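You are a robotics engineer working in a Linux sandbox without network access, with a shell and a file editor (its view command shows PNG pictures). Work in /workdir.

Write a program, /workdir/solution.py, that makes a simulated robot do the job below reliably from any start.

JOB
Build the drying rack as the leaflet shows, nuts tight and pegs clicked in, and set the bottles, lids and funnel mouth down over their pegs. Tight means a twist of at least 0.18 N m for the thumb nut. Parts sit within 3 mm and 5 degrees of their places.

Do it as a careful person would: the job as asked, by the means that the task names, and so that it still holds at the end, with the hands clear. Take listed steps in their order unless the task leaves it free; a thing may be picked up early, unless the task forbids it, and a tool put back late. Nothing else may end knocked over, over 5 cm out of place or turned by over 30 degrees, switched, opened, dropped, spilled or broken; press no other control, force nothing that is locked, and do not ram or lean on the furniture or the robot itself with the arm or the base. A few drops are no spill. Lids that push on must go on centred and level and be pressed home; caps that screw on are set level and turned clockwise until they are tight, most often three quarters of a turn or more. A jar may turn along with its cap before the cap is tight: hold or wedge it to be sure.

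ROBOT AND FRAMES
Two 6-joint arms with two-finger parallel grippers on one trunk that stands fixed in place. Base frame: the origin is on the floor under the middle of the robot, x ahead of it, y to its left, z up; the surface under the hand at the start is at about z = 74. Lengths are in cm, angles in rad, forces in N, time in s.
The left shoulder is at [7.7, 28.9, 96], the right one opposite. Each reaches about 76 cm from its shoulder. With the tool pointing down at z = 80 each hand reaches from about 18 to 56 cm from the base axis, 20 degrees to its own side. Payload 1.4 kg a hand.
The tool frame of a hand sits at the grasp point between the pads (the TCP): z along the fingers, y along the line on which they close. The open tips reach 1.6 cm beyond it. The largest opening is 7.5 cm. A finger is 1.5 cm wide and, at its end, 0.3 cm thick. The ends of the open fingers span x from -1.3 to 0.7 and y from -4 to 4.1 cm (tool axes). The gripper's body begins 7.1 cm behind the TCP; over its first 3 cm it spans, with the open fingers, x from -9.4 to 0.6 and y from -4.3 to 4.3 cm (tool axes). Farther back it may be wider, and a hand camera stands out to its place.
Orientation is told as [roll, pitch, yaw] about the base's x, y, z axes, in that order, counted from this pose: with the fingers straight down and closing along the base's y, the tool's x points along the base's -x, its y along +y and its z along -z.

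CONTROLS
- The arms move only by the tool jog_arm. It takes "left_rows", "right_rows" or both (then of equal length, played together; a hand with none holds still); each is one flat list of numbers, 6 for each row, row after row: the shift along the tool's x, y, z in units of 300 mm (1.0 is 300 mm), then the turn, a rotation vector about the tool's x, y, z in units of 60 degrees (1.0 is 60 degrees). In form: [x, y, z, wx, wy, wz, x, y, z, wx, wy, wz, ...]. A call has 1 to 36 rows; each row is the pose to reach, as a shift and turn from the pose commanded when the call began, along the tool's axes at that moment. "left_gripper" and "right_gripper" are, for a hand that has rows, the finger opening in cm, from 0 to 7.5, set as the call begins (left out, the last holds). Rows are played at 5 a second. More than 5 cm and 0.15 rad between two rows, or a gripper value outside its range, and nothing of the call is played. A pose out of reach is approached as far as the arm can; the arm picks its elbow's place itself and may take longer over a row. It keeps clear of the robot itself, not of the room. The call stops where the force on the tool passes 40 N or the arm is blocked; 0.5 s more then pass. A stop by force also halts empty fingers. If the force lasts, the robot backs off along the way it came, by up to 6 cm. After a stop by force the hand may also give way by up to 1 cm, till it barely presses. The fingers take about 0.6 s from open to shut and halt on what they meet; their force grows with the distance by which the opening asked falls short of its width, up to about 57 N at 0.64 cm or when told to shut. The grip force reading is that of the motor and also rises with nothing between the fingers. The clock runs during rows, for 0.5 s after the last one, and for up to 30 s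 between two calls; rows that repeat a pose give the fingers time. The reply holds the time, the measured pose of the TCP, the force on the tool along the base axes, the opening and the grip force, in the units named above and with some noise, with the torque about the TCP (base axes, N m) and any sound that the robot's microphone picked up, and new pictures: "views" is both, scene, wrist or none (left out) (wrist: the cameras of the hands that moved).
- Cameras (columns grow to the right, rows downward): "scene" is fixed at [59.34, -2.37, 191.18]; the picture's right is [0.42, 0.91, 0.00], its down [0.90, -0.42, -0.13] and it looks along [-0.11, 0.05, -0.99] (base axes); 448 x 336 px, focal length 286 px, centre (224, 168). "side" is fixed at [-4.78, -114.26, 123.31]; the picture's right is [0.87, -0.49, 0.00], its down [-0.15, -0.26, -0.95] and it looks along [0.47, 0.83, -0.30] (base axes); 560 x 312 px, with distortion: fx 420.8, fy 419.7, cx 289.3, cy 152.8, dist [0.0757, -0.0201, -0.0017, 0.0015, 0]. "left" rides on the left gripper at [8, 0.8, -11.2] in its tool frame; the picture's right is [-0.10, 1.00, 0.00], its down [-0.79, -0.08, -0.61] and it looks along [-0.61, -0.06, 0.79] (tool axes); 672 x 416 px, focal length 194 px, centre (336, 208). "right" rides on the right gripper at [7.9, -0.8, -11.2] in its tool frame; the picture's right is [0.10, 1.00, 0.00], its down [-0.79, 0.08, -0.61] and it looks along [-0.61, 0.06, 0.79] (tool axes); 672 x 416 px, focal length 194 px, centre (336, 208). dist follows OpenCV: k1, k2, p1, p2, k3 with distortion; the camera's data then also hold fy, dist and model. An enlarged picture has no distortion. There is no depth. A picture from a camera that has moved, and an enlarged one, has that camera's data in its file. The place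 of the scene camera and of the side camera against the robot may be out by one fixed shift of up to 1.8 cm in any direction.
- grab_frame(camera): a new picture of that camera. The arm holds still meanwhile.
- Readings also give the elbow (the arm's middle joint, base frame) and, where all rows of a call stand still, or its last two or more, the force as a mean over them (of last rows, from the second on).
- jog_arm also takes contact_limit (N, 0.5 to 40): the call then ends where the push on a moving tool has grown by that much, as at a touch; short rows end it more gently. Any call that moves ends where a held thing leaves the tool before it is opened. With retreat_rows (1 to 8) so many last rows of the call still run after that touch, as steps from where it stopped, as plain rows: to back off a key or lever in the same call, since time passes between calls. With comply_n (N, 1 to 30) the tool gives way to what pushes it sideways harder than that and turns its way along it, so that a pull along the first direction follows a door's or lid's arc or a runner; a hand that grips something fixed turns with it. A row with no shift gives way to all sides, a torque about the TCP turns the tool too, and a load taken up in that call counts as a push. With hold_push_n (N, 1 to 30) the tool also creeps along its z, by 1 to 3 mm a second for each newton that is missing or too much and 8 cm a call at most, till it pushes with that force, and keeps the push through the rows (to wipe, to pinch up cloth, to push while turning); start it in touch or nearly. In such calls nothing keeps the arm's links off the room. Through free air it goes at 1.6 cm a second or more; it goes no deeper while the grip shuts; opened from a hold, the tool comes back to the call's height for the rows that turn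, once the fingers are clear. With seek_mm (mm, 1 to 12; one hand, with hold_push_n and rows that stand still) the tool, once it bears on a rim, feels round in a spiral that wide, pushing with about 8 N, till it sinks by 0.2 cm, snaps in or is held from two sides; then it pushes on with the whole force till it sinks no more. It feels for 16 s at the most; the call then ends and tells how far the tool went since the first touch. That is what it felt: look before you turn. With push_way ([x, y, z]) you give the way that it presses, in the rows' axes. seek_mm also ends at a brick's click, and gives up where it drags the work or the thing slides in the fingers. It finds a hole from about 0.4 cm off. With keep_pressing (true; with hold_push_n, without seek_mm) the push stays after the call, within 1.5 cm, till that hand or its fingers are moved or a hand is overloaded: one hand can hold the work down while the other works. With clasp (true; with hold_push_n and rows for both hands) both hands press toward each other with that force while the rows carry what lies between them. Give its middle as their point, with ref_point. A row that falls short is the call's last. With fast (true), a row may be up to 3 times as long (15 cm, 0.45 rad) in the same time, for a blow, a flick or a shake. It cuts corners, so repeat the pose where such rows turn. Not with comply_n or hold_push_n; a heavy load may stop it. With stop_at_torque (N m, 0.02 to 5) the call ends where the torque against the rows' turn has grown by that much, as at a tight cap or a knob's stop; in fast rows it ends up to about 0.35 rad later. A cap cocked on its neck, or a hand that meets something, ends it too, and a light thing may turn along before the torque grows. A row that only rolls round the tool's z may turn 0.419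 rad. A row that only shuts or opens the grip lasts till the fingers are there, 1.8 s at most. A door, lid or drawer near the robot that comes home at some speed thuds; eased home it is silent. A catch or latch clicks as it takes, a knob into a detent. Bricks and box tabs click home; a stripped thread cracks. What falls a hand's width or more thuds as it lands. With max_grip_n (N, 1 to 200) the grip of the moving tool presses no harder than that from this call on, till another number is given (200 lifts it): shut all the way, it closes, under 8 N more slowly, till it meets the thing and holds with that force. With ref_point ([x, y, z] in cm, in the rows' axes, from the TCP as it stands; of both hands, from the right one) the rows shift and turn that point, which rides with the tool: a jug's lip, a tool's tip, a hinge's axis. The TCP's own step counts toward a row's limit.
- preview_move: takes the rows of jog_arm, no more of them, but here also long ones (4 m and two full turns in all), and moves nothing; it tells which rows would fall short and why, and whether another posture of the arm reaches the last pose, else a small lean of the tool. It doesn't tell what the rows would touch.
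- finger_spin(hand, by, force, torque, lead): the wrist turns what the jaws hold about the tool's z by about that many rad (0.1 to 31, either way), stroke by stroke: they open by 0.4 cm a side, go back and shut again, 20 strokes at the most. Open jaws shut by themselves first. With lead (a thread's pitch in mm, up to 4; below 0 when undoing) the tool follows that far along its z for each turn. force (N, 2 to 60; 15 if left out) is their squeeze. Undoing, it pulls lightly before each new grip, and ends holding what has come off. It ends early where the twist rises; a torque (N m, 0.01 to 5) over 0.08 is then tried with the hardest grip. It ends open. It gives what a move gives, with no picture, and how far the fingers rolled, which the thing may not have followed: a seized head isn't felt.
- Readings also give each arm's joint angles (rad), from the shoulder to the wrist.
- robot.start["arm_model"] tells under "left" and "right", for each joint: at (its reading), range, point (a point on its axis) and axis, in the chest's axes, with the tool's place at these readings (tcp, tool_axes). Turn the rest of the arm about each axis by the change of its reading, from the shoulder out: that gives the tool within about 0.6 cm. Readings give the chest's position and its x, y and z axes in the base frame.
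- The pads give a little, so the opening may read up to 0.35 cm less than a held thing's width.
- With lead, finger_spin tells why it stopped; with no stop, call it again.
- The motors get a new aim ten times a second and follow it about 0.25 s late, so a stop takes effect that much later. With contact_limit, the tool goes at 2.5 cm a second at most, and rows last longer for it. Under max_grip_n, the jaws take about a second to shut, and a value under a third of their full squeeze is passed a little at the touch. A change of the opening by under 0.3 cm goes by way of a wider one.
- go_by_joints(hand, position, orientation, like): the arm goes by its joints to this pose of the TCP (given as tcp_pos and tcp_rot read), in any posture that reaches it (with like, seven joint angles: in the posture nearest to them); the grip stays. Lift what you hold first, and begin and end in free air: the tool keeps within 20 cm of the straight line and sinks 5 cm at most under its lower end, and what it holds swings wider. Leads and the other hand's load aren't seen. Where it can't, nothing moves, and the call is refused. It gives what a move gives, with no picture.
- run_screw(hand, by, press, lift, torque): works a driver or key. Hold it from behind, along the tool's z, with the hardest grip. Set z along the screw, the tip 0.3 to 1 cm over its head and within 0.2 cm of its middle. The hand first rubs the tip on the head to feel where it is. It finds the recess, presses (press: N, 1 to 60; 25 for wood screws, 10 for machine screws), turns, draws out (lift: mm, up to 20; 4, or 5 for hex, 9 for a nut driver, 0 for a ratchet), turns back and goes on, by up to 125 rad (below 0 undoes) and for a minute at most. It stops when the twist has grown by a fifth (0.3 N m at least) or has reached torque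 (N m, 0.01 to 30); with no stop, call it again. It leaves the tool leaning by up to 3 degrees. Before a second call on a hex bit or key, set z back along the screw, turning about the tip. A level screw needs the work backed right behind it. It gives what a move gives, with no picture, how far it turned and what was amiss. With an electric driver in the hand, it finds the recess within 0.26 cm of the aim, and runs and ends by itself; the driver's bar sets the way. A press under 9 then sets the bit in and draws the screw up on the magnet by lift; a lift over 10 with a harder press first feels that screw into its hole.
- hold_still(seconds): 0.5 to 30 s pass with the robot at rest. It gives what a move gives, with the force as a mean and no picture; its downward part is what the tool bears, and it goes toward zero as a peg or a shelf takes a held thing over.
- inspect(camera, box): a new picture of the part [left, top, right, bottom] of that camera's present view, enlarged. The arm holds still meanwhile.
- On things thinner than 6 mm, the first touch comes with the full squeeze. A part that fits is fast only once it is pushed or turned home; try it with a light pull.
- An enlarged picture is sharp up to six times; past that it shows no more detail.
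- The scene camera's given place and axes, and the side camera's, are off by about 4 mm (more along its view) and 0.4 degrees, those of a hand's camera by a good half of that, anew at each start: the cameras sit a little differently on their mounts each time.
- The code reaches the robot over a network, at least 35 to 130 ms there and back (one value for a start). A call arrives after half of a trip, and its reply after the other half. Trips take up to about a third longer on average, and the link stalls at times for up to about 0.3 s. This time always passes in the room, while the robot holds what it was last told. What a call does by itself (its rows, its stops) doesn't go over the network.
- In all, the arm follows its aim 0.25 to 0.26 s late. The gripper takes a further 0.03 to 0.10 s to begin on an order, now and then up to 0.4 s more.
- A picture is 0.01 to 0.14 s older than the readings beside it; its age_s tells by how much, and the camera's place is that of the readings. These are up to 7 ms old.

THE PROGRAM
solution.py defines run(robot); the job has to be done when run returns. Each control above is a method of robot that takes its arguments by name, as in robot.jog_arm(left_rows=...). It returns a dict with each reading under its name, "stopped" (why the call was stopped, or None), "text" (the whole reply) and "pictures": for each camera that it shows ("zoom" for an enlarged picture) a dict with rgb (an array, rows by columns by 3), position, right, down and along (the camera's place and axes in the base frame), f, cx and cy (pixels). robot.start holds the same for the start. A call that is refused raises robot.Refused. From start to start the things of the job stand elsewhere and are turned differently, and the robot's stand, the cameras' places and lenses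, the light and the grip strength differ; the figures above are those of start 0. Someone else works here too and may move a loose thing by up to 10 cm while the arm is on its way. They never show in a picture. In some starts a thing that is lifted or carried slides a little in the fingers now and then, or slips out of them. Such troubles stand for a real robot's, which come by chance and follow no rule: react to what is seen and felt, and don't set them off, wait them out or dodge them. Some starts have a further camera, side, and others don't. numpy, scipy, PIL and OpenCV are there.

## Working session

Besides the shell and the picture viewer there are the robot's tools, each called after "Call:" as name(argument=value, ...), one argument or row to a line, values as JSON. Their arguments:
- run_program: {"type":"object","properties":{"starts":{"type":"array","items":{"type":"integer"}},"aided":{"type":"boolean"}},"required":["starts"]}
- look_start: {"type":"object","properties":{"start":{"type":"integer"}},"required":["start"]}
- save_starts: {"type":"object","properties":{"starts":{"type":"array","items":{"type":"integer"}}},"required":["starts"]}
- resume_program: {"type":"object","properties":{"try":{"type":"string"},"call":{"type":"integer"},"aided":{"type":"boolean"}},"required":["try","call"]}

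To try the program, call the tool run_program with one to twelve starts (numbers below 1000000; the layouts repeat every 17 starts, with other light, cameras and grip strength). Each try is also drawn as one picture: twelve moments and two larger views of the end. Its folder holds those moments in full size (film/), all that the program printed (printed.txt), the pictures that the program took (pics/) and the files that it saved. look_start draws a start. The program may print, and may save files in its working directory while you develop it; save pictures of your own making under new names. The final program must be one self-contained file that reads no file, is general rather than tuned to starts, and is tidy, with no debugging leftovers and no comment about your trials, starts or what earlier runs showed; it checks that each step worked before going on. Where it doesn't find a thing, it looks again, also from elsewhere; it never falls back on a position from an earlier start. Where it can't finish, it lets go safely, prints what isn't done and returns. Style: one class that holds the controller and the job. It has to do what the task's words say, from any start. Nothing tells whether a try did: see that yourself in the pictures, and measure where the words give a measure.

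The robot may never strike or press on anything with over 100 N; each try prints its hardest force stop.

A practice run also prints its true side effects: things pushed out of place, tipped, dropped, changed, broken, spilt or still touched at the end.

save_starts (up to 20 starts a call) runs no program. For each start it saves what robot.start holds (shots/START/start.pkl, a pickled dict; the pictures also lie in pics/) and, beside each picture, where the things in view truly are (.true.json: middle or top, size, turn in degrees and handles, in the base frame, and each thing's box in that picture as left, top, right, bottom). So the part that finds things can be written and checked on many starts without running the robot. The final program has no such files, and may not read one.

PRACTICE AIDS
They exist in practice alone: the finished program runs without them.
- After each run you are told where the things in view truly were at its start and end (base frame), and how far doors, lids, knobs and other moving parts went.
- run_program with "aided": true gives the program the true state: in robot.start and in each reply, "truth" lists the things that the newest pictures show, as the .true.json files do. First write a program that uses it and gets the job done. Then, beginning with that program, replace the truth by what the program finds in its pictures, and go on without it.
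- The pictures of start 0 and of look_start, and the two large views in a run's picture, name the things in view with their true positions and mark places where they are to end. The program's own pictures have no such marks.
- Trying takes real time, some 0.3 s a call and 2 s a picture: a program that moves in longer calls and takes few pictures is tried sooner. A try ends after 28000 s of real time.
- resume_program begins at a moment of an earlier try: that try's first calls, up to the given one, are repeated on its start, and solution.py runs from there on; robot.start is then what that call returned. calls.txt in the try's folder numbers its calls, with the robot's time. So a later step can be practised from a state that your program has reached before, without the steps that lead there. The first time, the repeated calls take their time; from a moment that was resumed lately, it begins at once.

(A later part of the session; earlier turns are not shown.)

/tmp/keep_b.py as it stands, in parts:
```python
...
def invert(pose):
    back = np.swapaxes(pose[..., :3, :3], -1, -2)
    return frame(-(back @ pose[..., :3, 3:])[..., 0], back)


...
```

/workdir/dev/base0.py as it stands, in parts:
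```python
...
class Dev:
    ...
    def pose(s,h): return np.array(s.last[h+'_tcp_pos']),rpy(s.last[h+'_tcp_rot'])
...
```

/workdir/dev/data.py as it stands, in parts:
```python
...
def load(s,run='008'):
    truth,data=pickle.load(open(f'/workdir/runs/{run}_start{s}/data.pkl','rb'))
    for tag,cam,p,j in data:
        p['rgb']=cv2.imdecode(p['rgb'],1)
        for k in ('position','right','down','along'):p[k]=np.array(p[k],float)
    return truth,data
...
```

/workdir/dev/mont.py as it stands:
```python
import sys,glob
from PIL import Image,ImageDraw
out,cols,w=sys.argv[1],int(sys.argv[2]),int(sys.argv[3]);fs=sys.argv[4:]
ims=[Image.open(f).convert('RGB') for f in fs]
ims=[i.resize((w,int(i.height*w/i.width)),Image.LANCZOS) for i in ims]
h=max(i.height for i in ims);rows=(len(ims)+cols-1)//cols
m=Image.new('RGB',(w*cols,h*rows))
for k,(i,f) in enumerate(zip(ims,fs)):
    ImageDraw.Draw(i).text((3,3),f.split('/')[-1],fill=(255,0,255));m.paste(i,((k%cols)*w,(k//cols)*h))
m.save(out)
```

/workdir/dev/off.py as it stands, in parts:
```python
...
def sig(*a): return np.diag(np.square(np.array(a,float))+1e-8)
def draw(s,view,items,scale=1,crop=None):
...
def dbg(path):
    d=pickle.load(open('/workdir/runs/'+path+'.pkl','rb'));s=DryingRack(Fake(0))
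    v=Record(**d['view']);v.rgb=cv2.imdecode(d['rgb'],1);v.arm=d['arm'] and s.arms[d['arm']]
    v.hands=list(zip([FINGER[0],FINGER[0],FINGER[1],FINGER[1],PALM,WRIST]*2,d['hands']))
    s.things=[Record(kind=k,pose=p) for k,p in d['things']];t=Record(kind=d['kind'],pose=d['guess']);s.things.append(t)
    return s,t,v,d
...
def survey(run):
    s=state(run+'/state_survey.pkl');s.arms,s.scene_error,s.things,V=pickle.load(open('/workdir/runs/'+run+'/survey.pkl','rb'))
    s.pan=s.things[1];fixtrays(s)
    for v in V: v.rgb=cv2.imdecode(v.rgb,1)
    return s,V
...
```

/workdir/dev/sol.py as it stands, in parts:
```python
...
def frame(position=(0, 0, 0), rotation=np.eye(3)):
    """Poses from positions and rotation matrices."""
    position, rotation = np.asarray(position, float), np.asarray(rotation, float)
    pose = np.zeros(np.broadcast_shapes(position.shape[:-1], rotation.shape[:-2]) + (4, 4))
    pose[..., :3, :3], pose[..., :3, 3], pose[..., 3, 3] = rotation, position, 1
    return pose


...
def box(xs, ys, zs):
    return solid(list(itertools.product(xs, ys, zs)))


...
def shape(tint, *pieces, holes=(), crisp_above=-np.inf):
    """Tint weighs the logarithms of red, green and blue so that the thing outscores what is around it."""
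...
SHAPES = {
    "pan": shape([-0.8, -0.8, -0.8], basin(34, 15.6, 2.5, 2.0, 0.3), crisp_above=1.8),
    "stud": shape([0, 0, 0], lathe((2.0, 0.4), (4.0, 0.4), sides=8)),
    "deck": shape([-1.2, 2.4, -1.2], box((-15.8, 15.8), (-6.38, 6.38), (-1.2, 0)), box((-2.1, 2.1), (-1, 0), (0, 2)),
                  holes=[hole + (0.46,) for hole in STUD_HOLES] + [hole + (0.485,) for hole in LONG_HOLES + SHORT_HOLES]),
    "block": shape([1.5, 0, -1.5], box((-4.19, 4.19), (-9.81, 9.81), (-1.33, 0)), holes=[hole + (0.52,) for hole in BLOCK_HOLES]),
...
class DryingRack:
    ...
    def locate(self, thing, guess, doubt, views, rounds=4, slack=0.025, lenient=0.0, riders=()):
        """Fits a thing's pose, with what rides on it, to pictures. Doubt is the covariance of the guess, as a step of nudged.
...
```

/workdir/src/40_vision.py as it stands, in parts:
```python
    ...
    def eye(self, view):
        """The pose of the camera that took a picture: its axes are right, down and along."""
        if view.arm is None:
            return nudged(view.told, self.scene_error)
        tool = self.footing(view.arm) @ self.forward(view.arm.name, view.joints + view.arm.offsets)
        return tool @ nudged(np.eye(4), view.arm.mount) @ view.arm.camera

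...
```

```bash
cd /workdir; python3 dev/mont.py /tmp/m.jpg 3 420 runs/041_start28/dbg/101.jpg runs/041_start28/dbg/103.jpg runs/041_start28/dbg/105.jpg; grep -B8 -m1 "kept off" runs/041_start32/out.txt | cut -c1-330; grep -B8 -m1 "kept off" runs/041_start33/out.txt | cut -c1-330; cat dev/dbg.py | head -60
```

```text
[1316s #818] (72) examine long peg score 0.72 95 moved [ 0.08 0.05 -0.07 0.2 -0.11 -7.11]
[1320s #820] ~ right 6.0 2 [ 0.46 -0.15 0.22 -0.24 0.11 0.18 0.56 4.79 3.87 -8.49 0.1 0.42 0. 0. 0. 0. -0. 0. 0.01 0.05 0.25 0.11 -0.08 0.03 6.83 33.24 18.62 9.74 1.5 1.65] [ 1. 1. 1. -1. 1. 1.]
[1320s #821] (73) examine long peg score 0.56 100 moved [ 0.08 -0.01 -0.01 0.04 0.01 -7.1 ]
[1321s #822] ~ right 6.0 1 [ 0.38 -0.16 0.24 -0.24 0.18 0.13 0.42 0.66 0.3 -1.12 0.17 0.16 0. 0. 0. 0. -0. 0. 0.05 0.04 0.26 0.13 -0.08 0.03 6.78 34.04 18.69 8.86 1.56 1.63] [ 1. 1. 1. -1. 1. 1.]
[1321s #822] trim [-0.06 0.36 0.02]
[1322s #823] trim [-0.05 0.16 -0. ]
[1323s #824] trim [-0.13 0.4 -0.01]
[1324s #825] at grasp [-0.12 0.53 -0. -0.7 -0.29 -0.81]
[1324s #825] MISHAP the hand is kept off the long peg
[1206s #733] (66) examine long peg score 0.59 93 moved [ 0.05 0.03 -0.26 0.01 -0.09 -23.08]
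[1209s #735] ~ right 6.0 2 [ 0.36 -0.32 -0.47 0.34 0.22 0.17 0.42 2.46 4.71 -7.16 0.15 0.33 0. -0. 0. 0. -0. -0. 0.04 -0.05 0.01 0.14 -0. -0.04 24.44 58.68 -29.43 38.48 -2.38 -0.78] [ 1. 1. 1. -1. 1. 1.]
[1209s #736] (67) examine long peg score 0.48 97 moved [ 0.02 0.05 0.06 0.1 -0.04 -23.08]
[1210s #737] ~ right 6.0 1 [ 0.35 -0.25 -0.05 0.4 0.18 0.21 0.35 0.03 -0.09 -0.47 0.36 0.21 0. -0. -0. 0. -0. -0. 0.04 -0.07 -0.03 0.11 -0. -0.04 24.42 59.03 -29.04 37.67 -2.24 -0.74] [ 1. 1. -1. -1. 1. 1.]
[1210s #737] trim [-0.2 0.34 0.11]
[1211s #738] trim [-0.08 0.21 0.12]
[1212s #739] trim [-0.14 0.17 0.13]
[1213s #740] at grasp [-0.15 0.42 0.27 -0.94 -0.45 -0.05]
[1213s #740] MISHAP the hand is kept off the long peg


import sys,pickle,time,traceback,os
np.set_printoptions(precision=2,suppress=True,linewidth=200)
class Counting:
    def __init__(s,r): s.r=r;s.n=0;s.cap=2700;s.start=r.start;s.Refused=r.Refused
    def __getattr__(s,k):
        f=getattr(s.r,k)
        def g(**a):
            s.n+=1;r=f(**a)
            if r.get('time_s',0)>s.cap: raise SystemError('dev time cap')
            return r
        return g
class Dev(DryingRack):
    shown=0
    def log(s,*w):
        print(f"[{s.reply.get('time_s',0):.0f}s #{s.robot.n}]",*[round(float(x),3) if isinstance(x,(float,np.floating)) else ' '.join(str(x).split()) for x in w],file=s.out,flush=True)
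    def show(s,view,thing,fit,tag):
        s.shown+=1;old=thing.pose
        s.log(f'  ({s.shown})',tag,thing.kind,'score',round(fit.score,2),fit.points,'moved',difference(fit.pose,old)*[1,1,1,57,57,57] if old is not None else '')
        im=view.rgb.copy();P=s.outline(SHAPES[thing.kind],fit.pose,view)[0];P=P[~s.covered(view,P,thing)]
        for u in s.project(view,P)[0]: cv2.circle(im,tuple(np.rint((u-.5)*16).astype(int)),14,(255,0,255),-1,cv2.LINE_AA,4)
        cv2.putText(im,f'{s.shown} {tag} {fit.score:.2f}',(4,18),0,.6,(255,255,0),2)
        os.makedirs('dbg',exist_ok=True);cv2.imwrite(f'dbg/{s.shown:03d}.jpg',im[...,::-1])
        d=lambda x:{k:v for k,v in vars(x).items() if k not in('arm','rgb','hands')}
        pickle.dump(dict(view=d(view),rgb=cv2.imencode('.png',view.rgb)[1],hands=[p for _,p in view.hands],arm=view.arm and view.arm.name,kind=thing.kind,tag=tag,guess=old,pose=fit.pose,score=fit.score,things=[(t.kind,t.pose) for t in s.things if t is not thing]),open(f'dbg/{s.shown:03d}.pkl','wb'))
    def save(s,name):
        views=s.__dict__.pop('views',None)
        if views:
            for v in views: v.rgb=cv2.imencode('.png',v.rgb)[1]
            pickle.dump((s.arms,s.scene_error,s.things,views),open(name+'.pkl','wb'))
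        pickle.dump({k:v for k,v in vars(s).items() if k not in('robot','out','reply','grasp_sets')},open(f'state_{name}.pkl','wb'));s.log('SAVED',name,'call',s.robot.n)
def start(robot,state=None):
    robot=Counting(robot)
    if state:
        s=Dev.__new__(Dev);s.__dict__.update(pickle.load(open(state,'rb')));s.robot=robot;s.grasp_sets={};s.reply=robot.start;s.heard='';[s.__dict__.setdefault(k,v) for k,v in dict(empty_places=[],tried=[],shunned=[],done={},rounds=1).items()];[a.__dict__.setdefault('drag',np.zeros(6)) for a in s.arms.values()];s.deck=next(t for t in s.things if t.kind=='deck')
    else: s=Dev(robot)
    s.out=open('out.txt','w');return s
def steps(s): s.work()
def run(robot):
    s=None
    try: s=begin(robot);steps(s)
    except Exception: traceback.print_exc(file=s.out if s else sys.stdout)
    if s: s.log('END');s.out.close()
def begin(robot): return start(robot)
def resume(robot,*paths):
    # picks the saved state whose joints match the robot's
    def miss(p):
        A=pickle.load(open('/workdir/runs/'+p+'.pkl','rb'))['arms']
        return sum(np.linalg.norm(DryingRack.joint_frames(n,a.joints)[-1][:3,3]-robot.start.get(n+'_tcp_pos',0)) for n,a in A.items())
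    return start(robot,'/workdir/runs/'+min(paths,key=miss)+'.pkl')
```

View /tmp/m.jpg

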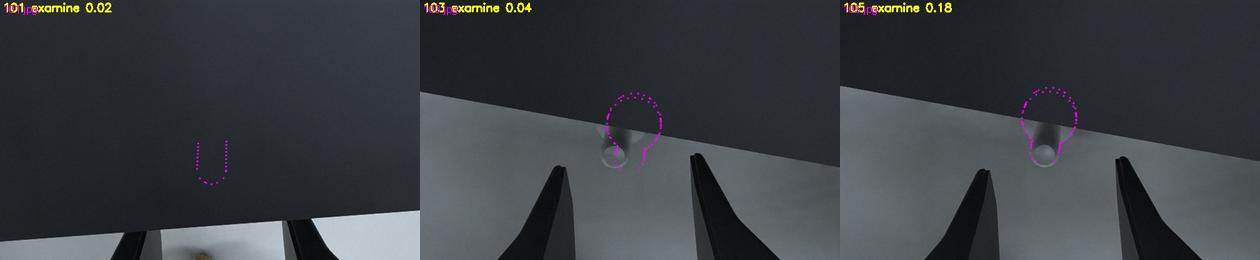

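```bash
cd /workdir; cat > dev/x15.py <<'E'
from off import *
import glob
rows=[]
for f in sorted(glob.glob('/workdir/runs/041_start*/dbg/*.pkl')):
    d=pickle.load(open(f,'rb'))
    if d['tag']=='examine' and d['guess'][0,3]<23.5:
        s,t,v,d=dbg(f[14:-4]); e=v.eye[:3,3]
        print(f[18:],d['kind'],d['guess'][:3,3],'eye',e,round(d['score'],2))
        if 'start28' in f and int(f[-7:-4]) in (101,102,103,104,105):
            g=cv2.GaussianBlur(v.rgb.mean(2),(0,0),2); gy=np.diff(g,axis=0)
            cols=[20,60,v.rgb.shape[1]-60,v.rgb.shape[1]-20]
            for c in cols:
                r=gy[:,c].argmax()+1.0
                ray=v.eye[:3,:3]@np.r_[(np.array([c,r])-v.centre)/v.focal,1] if hasattr(v,'centre') else None
                if ray is None: print(vars(v).keys());break
                n=np.array([ray[2],-ray[0]]);n/=np.linalg.norm(n); rows.append((*n,n@e[[0,2]]))
rows=np.array(rows); x=np.linalg.lstsq(rows[:,:2],rows[:,2],rcond=None)[0];print(x,rows[:,:2]@x-rows[:,2]); print('x at z=85.1',(rows[:,2]-rows[:,1]*85.1)/rows[:,0])
E
dev/py x15.py; sed -n 1,60p src/40_vision.py
```

```text
start24/dbg/095.pkl short peg [ 22.94 -17.94  74.06] eye [ 16.07 -23.75  90.42] 0.54
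start24/dbg/096.pkl short peg [ 23.02 -17.82  74.12] eye [ 16.24 -23.73  87.97] 0.5
start28/dbg/092.pkl long peg [ 22.2  -56.31  74.16] eye [ 17.37 -49.44  94.94] 0.54
start28/dbg/093.pkl long peg [ 22.23 -56.39  74.05] eye [ 17.28 -49.84  89.27] 0.56
start28/dbg/101.pkl long peg [ 18.51 -16.68  74.25] eye [ 10.39 -15.5   95.28] 0.02
start28/dbg/102.pkl long peg [ 18.47 -16.67  74.18] eye [ 10.32 -15.76  95.39] 0.02
start28/dbg/103.pkl long peg [ 18.44 -16.45  73.94] eye [ 14.16 -16.52  96.96] 0.04
start28/dbg/104.pkl long peg [ 18.49 -16.65  74.29] eye [ 10.49 -15.72  95.38] 0.02
start28/dbg/105.pkl long peg [ 18.46 -16.62  74.2 ] eye [ 14.28 -16.85  97.15] 0.18
start29/dbg/175.pkl lid [23.05  7.39 74.17] eye [18.58 14.56 91.11] 0.63
start29/dbg/176.pkl lid [23.15  7.2  74.06] eye [18.93 14.53 88.09] 0.59
start32/dbg/065.pkl long peg [ 23.49 -11.06  74.22] eye [19.2  -3.94 95.55] 0.7
start32/dbg/066.pkl long peg [ 23.41 -11.06  74.05] eye [19.03 -3.96 89.53] 0.56
start32/dbg/081.pkl long peg [ 20.59 -20.15  74.23] eye [ 17.65 -21.71  97.38] 0.71
start32/dbg/082.pkl long peg [ 20.73 -20.05  74.17] eye [ 17.83 -21.63  92.69] 0.46
start32/dbg/089.pkl long peg [ 21.64 -34.32  74.16] eye [ 16.65 -33.25  96.84] 0.69
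start32/dbg/090.pkl long peg [ 21.84 -34.29  74.11] eye [ 16.89 -33.5   92.19] 0.54
start32/dbg/110.pkl short peg [ 21.6  -26.11  74.24] eye [ 14.51 -21.9   91.89] 0.54
start32/dbg/111.pkl short peg [ 21.92 -26.11  74.09] eye [ 14.73 -22.54  89.41] 0.08
start33/dbg/052.pkl long peg [23.43  3.68 74.36] eye [19.58 11.04 95.88] 0.75
start33/dbg/082.pkl short peg [ 20.09 -13.8   74.22] eye [ 12.23 -11.11  92.54] 0.04
start33/dbg/090.pkl short peg [ 20.1  -13.75  74.17] eye [ 12.4  -11.37  92.59] 0.03
start33/dbg/091.pkl short peg [ 20.11 -13.73  74.33] eye [ 12.95 -17.22  92.  ] 0.04
start33/dbg/092.pkl short peg [ 20.1  -13.77  74.26] eye [ 15.67 -13.23  94.64] 0.56
start33/dbg/093.pkl short peg [ 20.14 -13.87  74.18] eye [ 15.41 -13.37  91.6 ] 0.54
start33/dbg/168.pkl lid [20.31 40.53 74.1 ] eye [13.17 38.33 92.18] 0.26
start33/dbg/169.pkl lid [20.44 40.63 74.04] eye [15.56 39.01 93.23] 0.67
start33/dbg/170.pkl lid [20.63 40.7  74.1 ] eye [15.65 39.57 90.58] 0.62
start38/dbg/071.pkl long peg [ 18.15 -18.74  74.12] eye [  9.76 -19.82  95.04] 0.02
start38/dbg/072.pkl long peg [ 18.15 -18.81  74.2 ] eye [ 13.39 -19.49  96.86] 0.33
start38/dbg/073.pkl long peg [ 18.26 -18.68  74.03] eye [ 13.3  -19.58  91.45] 0.09
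start38/dbg/091.pkl long peg [ 18.   -19.08  75.05] eye [ 19.87 -19.94  92.44] 0.6
start38/dbg/092.pkl long peg [ 18.11 -18.98  75.32] eye [ 20.23 -19.8   89.8 ] 0.57
start38/dbg/107.pkl short peg [ 23.01 -13.55  74.11] eye [ 17.52 -20.49  91.34] 0.55
start38/dbg/108.pkl short peg [ 23.17 -13.47  73.97] eye [ 17.94 -19.94  89.16] 0.52
start38/dbg/125.pkl funnel [22.86 37.07 74.61] eye [23.88 24.05 90.41] 0.79
start38/dbg/126.pkl funnel [22.93 37.06 74.62] eye [24.03 23.96 86.46] 0.77
[16.6  85.97] [-0.01 -0.01 -0.   -0.   -0.01 -0.01  0.01  0.01 -0.02 -0.01  0.01  0.02 -0.   -0.    0.01  0.02 -0.02 -0.02  0.01  0.01]
x at z=85.1 [17.16 17.16 17.17 17.17 17.16 17.16 17.18 17.18 16.77 16.78 16.8  16.81 17.15 17.16 17.18 17.18 16.76 16.76 16.79 16.79]
    # ------------------------------------------------------------------ fitting shapes to pictures

    def eye(self, view):
        """The pose of the camera that took a picture: its axes are right, down and along."""
        if view.arm is None:
            return nudged(view.told, self.scene_error)
        tool = self.footing(view.arm) @ self.forward(view.arm.name, view.joints + view.arm.offsets)
        return tool @ nudged(np.eye(4), view.arm.mount) @ view.arm.camera

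    def keep(self, picture, arm=None):
        """A picture, with what is needed to tell later from where it was taken."""
        axes = Rotation.from_matrix(np.c_[picture["right"], picture["down"], picture["along"]]).as_matrix()
        view = Record(arm=arm, told=frame(picture["position"], axes), focal=picture["f"], rgb=picture["rgb"],
                      centre=np.array([picture["cx"], picture["cy"]]), size=np.array(picture["rgb"].shape[1::-1]))
        if arm is not None:
            view.joints = self.true_joints(arm, arm.joints) - arm.offsets
        view.eye = self.eye(view)
        view.hands = [piece for other in self.arms.values() if arm is None or arm is other
                      for piece in self.hand_pieces(invert(view.eye) @ self.tool(other), other.gap)]
        return view

    def look(self, arm=None, points=None, box=None):
        """A new picture from a hand's camera or the scene camera, enlarged round the points or to a box."""
        name = "scene" if arm is None else arm.name
        lens = self.lenses[name]
        if points is not None:
            if arm is not None:
                lens.joints = self.true_joints(arm, arm.joints) - arm.offsets
            lens.eye = self.eye(lens)
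            pixels = np.clip(self.project(lens, points)[0], 0, lens.size)
            half = lens.size / 2 * np.clip((np.ptp(pixels, axis=0) / lens.size).max(), 0.2, 1)
            middle = np.clip((pixels.min(0) + pixels.max(0)) / 2, half, lens.size - half)
            box = np.r_[middle - half, middle + half].round() if half[0] < 0.45 * lens.size[0] else None
        for _ in range(4):
            if box is None:
                view = self.keep(self.read(self.robot.grab_frame(camera=name))["pictures"][name], arm)
            else:
                view = self.keep(self.read(self.robot.inspect(camera=name, box=[int(edge) for edge in box]))["pictures"]["zoom"], arm)
            if arm is None:
                break
            before, arm.lens_place = arm.lens_place, carry(invert(self.forward(name, arm.joints)), view.told[:3, 3])
            if np.linalg.norm(arm.lens_place - before) < 0.17:
                break
            self.log("unsteady", arm.lens_place - before)
            self.read(self.robot.hold_still(seconds=0.6))
        return view

    @staticmethod
    def project(view, points):
        """The pixels at which points appear, and their depths."""
        local = (points - view.eye[:3, 3]) @ view.eye[:3, :3]
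        return view.focal * local[..., :2] / np.maximum(local[..., 2:], 1e-3) + view.centre, local[..., 2]

    @staticmethod
    def rays(view, pixels):
        flat = (np.asarray(pixels, float) - view.centre) / view.focal
        return unit(np.concatenate([flat, np.ones(flat.shape[:-1] + (1,))], -1)) @ view.eye[:3, :3].T

    def on_plane(self, view, pixels, height):
        """Where the rays through pixels come to a height."""
```

```bash
cd /workdir; cat > dev/x16.py <<'E'
from off import *
SHAPES['edge']=shape([-.8,-.8,-.8],box((-15,15.3),(-42,42),(84.1,85.1)))
for run in ('041_start28','041_start33','041_start38','041_start24'):
    s,V=survey(run); s.things=[]
    t=Record(kind='edge',pose=np.eye(4))
    W=[v for v in V if v.focal<300]
    f=s.locate(t,frame([1.3,0,.5]),sig(.6,1e-3,.6,1e-4,1e-4,1e-3),W,6,.05)
    print(run,f.pose[:3,3]+[15.3,0,85.1],f.score,f.points,np.sqrt(np.diag(invert(f.told+1e-6*np.eye(6))))[:3], s.scene_error[:3])
    if run.endswith('28'):
        for k,i in enumerate((0,7,14,6)): cv2.imwrite(f'/tmp/s{k}.png',draw(s,W[min(i,len(W)-1)],[(t,f.pose)],1.5 if i==0 else 1)[...,::-1])
E
dev/py x16.py; python3 dev/mont.py /tmp/m.jpg 2 640 /tmp/s0.png /tmp/s1.png /tmp/s2.png /tmp/s3.png
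```

```text
041_start28 [17.05 -0.   86.24] 0.20369507417082183 200 [0.72 0.41 0.09] [ 0.31  0.21 -1.31]
041_start33 [16.49  0.   86.32] 0.19922569739582904 198 [0.55 0.15 0.07] [ 0.21  0.64 -0.47]
041_start38 [16.31  0.   86.32] 0.3618783448284354 208 [0.52 0.1  0.06] [ 0.28  0.01 -1.18]
041_start24 [16.57  0.   86.32] 0.1354575761441815 200 [0.63 0.16 0.09] [ 0.2  -0.04 -0.89]
```

View /tmp/m.jpg

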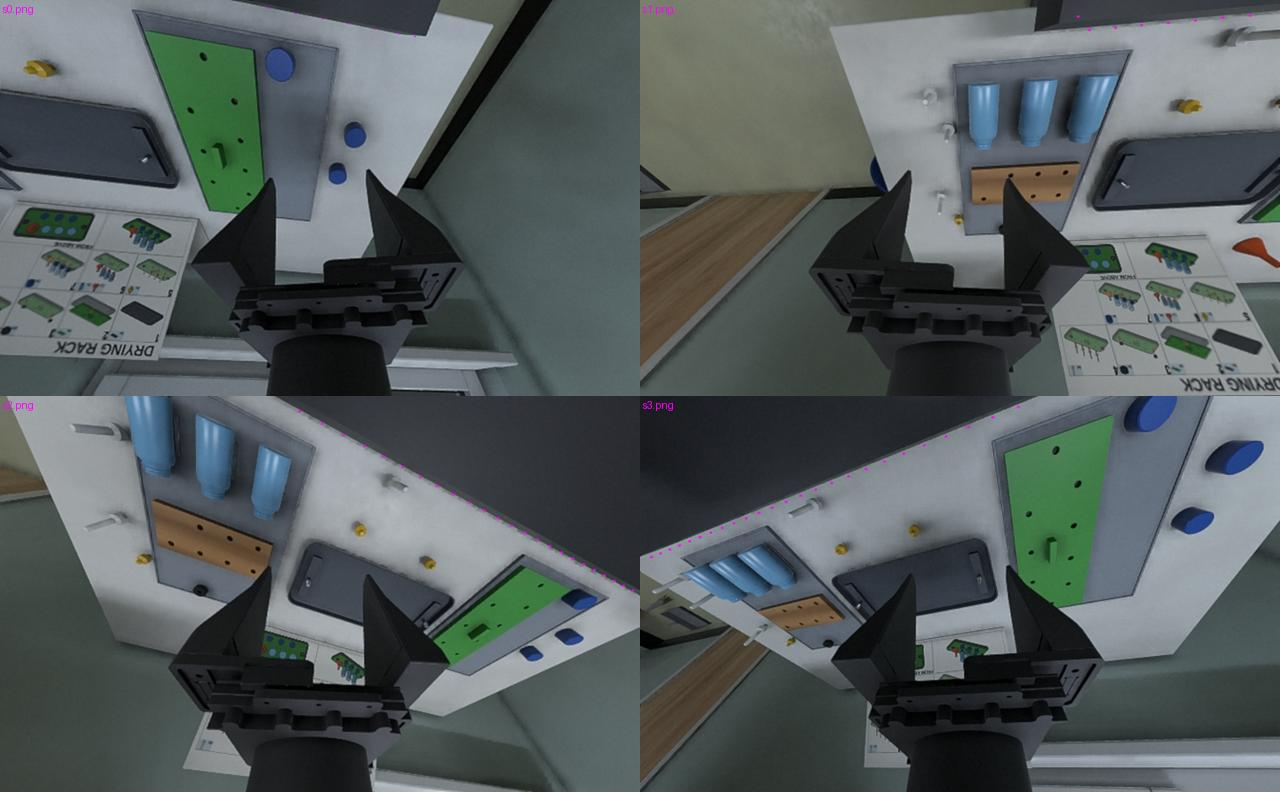

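```bash
cd /workdir; grep -h "sits nut" runs/041_*/out.txt | cut -c1-70 | awk '{print $0}' | head -24; grep -hc "pressed 13" runs/041_*/out.txt | paste -sd+ | bc; grep -hc "pressed 19" runs/041_*/out.txt | paste -sd+ | bc;  grep -hc "pressed 26" runs/041_*/out.txt | paste -sd+ | bc; cat src/15_helpers.py | sed -n 30,79p; sed -n 1,14p src/45_calib.py; cat dev/ed.py; grep -n LANDMARK_HEIGHTS src/17*
```

```text
[184s #123] sits nut [ 0.08 -0.13 0.52] [-0.09 0. ]
[687s #424] sits nut [-0. -0.12 0.67] [ 0.06 -0.3 ]
[198s #131] sits nut [0.19 0.11 0.39] [-0.14 1.05]
[778s #485] sits nut [-0.02 0.05 0.67] [0.04 0.12]
[199s #129] sits nut [ 0.11 -0.06 0.48] [ 0.06 -0.16]
[674s #404] sits nut [ 0.06 -0.01 0.48] [-0.19 0.33]
[188s #122] sits nut [ 0.03 -0.12 0.53] [ 0.13 -0.58]
[702s #413] sits nut [ 0.08 -0.13 0.68] [0.4 0.02]
[185s #123] sits nut [ 0.01 -0.12 0.53] [-0.17 -0.42]
[564s #331] sits nut [ 0. -0.13 0.68] [ 0.01 -0.17]
[183s #125] sits nut [ 0.06 -0.13 0.58] [ 0.2 -0.57]
[839s #545] sits nut [-0.02 0.18 0.72] [ 0.16 -0.03]
[181s #122] sits nut [ 0.1 -0.06 0.47] [-0.33 -0.17]
[747s #494] sits nut [ 0.09 -0.02 0.7 ] [ 0.05 -0. ]
[296s #208] sits nut [0.18 0.11 0.48] [0.95 0.81]
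[638s #387] sits nut [-0.01 -0.14 0.68] [ 0.27 -0.27]
[194s #127] sits nut [ 0.17 -0.13 0.61] [ 0.41 -0.1 ]
[638s #354] sits nut [0.21 0.07 0.5 ] [0.08 0.56]
[199s #126] sits nut [0.16 0.09 0.39] [-0.61 0.28]
[767s #489] sits nut [ 0.02 -0.09 0.7 ] [0.19 0.09]
def nudged(pose, step):
    """A pose shifted by step[:3] and turned about its own origin by step[3:], in base axes."""
    step = np.asarray(step, float)
    return frame(pose[..., :3, 3] + step[..., :3], turn(step[..., 3:]) @ pose[..., :3, :3])


def difference(goal, pose):
    """The step that nudges pose into goal."""
    spin = Rotation.from_matrix(goal[..., :3, :3] @ np.swapaxes(pose[..., :3, :3], -1, -2))
    return np.concatenate([goal[..., :3, 3] - pose[..., :3, 3], spin.as_rotvec()], -1)


def along(position, axis):
    """A pose whose z is the given axis."""
    axis = unit(np.asarray(axis, float))
    side = unit(np.cross([0, 1, 0] if abs(axis[2]) > 0.9 else UP, axis))
    return frame(position, np.stack([side, np.cross(axis, side), axis], 1))


def level(x, y, z, yaw=0.0):
    return frame([x, y, z], turn(yaw * UP))


def yaw_of(pose):
    return np.arctan2(pose[1, 0], pose[0, 0])


def spread(shift, spin, rise=None, yaw=None):
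    """The covariance of a pose from its deviations: sideways, tilting, and up and about the vertical."""
    return np.diag(np.square([shift, shift, shift if rise is None else rise, spin, spin, spin if yaw is None else yaw]))


def swung(doubt, pivot, pose):
    """The covariance of a pose that rides on a pivot with this covariance."""
    lever = np.eye(6)
    lever[:3, 3:] = np.cross(np.eye(3), pose[:3, 3] - pivot[:3, 3]).T
    return lever @ doubt @ lever.T


def disc(radius):
    """A round patch of the grid's cells."""
    return cv2.getStructuringElement(cv2.MORPH_ELLIPSE, (2 * round(radius / CELL) + 1,) * 2)


def peaks(values, apart, count, least):
    """The indices of the highest local maxima of a map."""
    tops = np.argwhere((values >= cv2.dilate(values, np.ones((2 * apart + 1,) * 2, np.uint8))) & (values > least))
    return tops[np.argsort(-values[tuple(tops.T)])[:count]]


    # ------------------------------------------------------------------ landmarks and calibration

    def top_view(self, view, height):
        """A picture laid flat on the grid at this height, and where it shows anything."""
        lens = np.array([[view.focal, 0, view.centre[0] - 0.5], [0, view.focal, view.centre[1] - 0.5], [0, 0, 1]])
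        cells = np.c_[[0, CELL, 0], [CELL, 0, 0], np.r_[GRID[0, 0], height] - view.eye[:3, 3]]
        colours = cv2.warpPerspective(cv2.GaussianBlur(view.rgb, (0, 0), 0.7), lens @ view.eye[:3, :3].T @ cells,
                                      GRID.shape[1::-1], None, cv2.INTER_LINEAR | cv2.WARP_INVERSE_MAP, cv2.BORDER_REPLICATE)
        coarse = GRID[2::4, 2::4]
        points = np.dstack([coarse, np.full(coarse.shape[:2], height + 1)]).reshape(-1, 3)
        shown = (~self.covered(view, points) & (self.project(view, points)[1] < (60 if view.arm else 200)))
        shown = cv2.erode(shown.reshape(coarse.shape[:2]).astype(np.uint8), np.ones((2, 2), np.uint8))
        return colours.astype(np.float32), np.kron(shown, np.ones((4, 4), np.float32))

def sub(f,*pairs):
    f='/workdir/'+f;s=open(f).read()
    for a,b in zip(pairs[::2],pairs[1::2]):
        assert a in s,(f,a)
        s=s.replace(a,b)
    open(f,'w').write(s)
59:LANDMARK_HEIGHTS = {"pan": TABLE, "deck": TABLE + 1.8, "block": TABLE + 1.95}bash: bc: command not found
bash: bc: command not found
bash: bc: command not found
```

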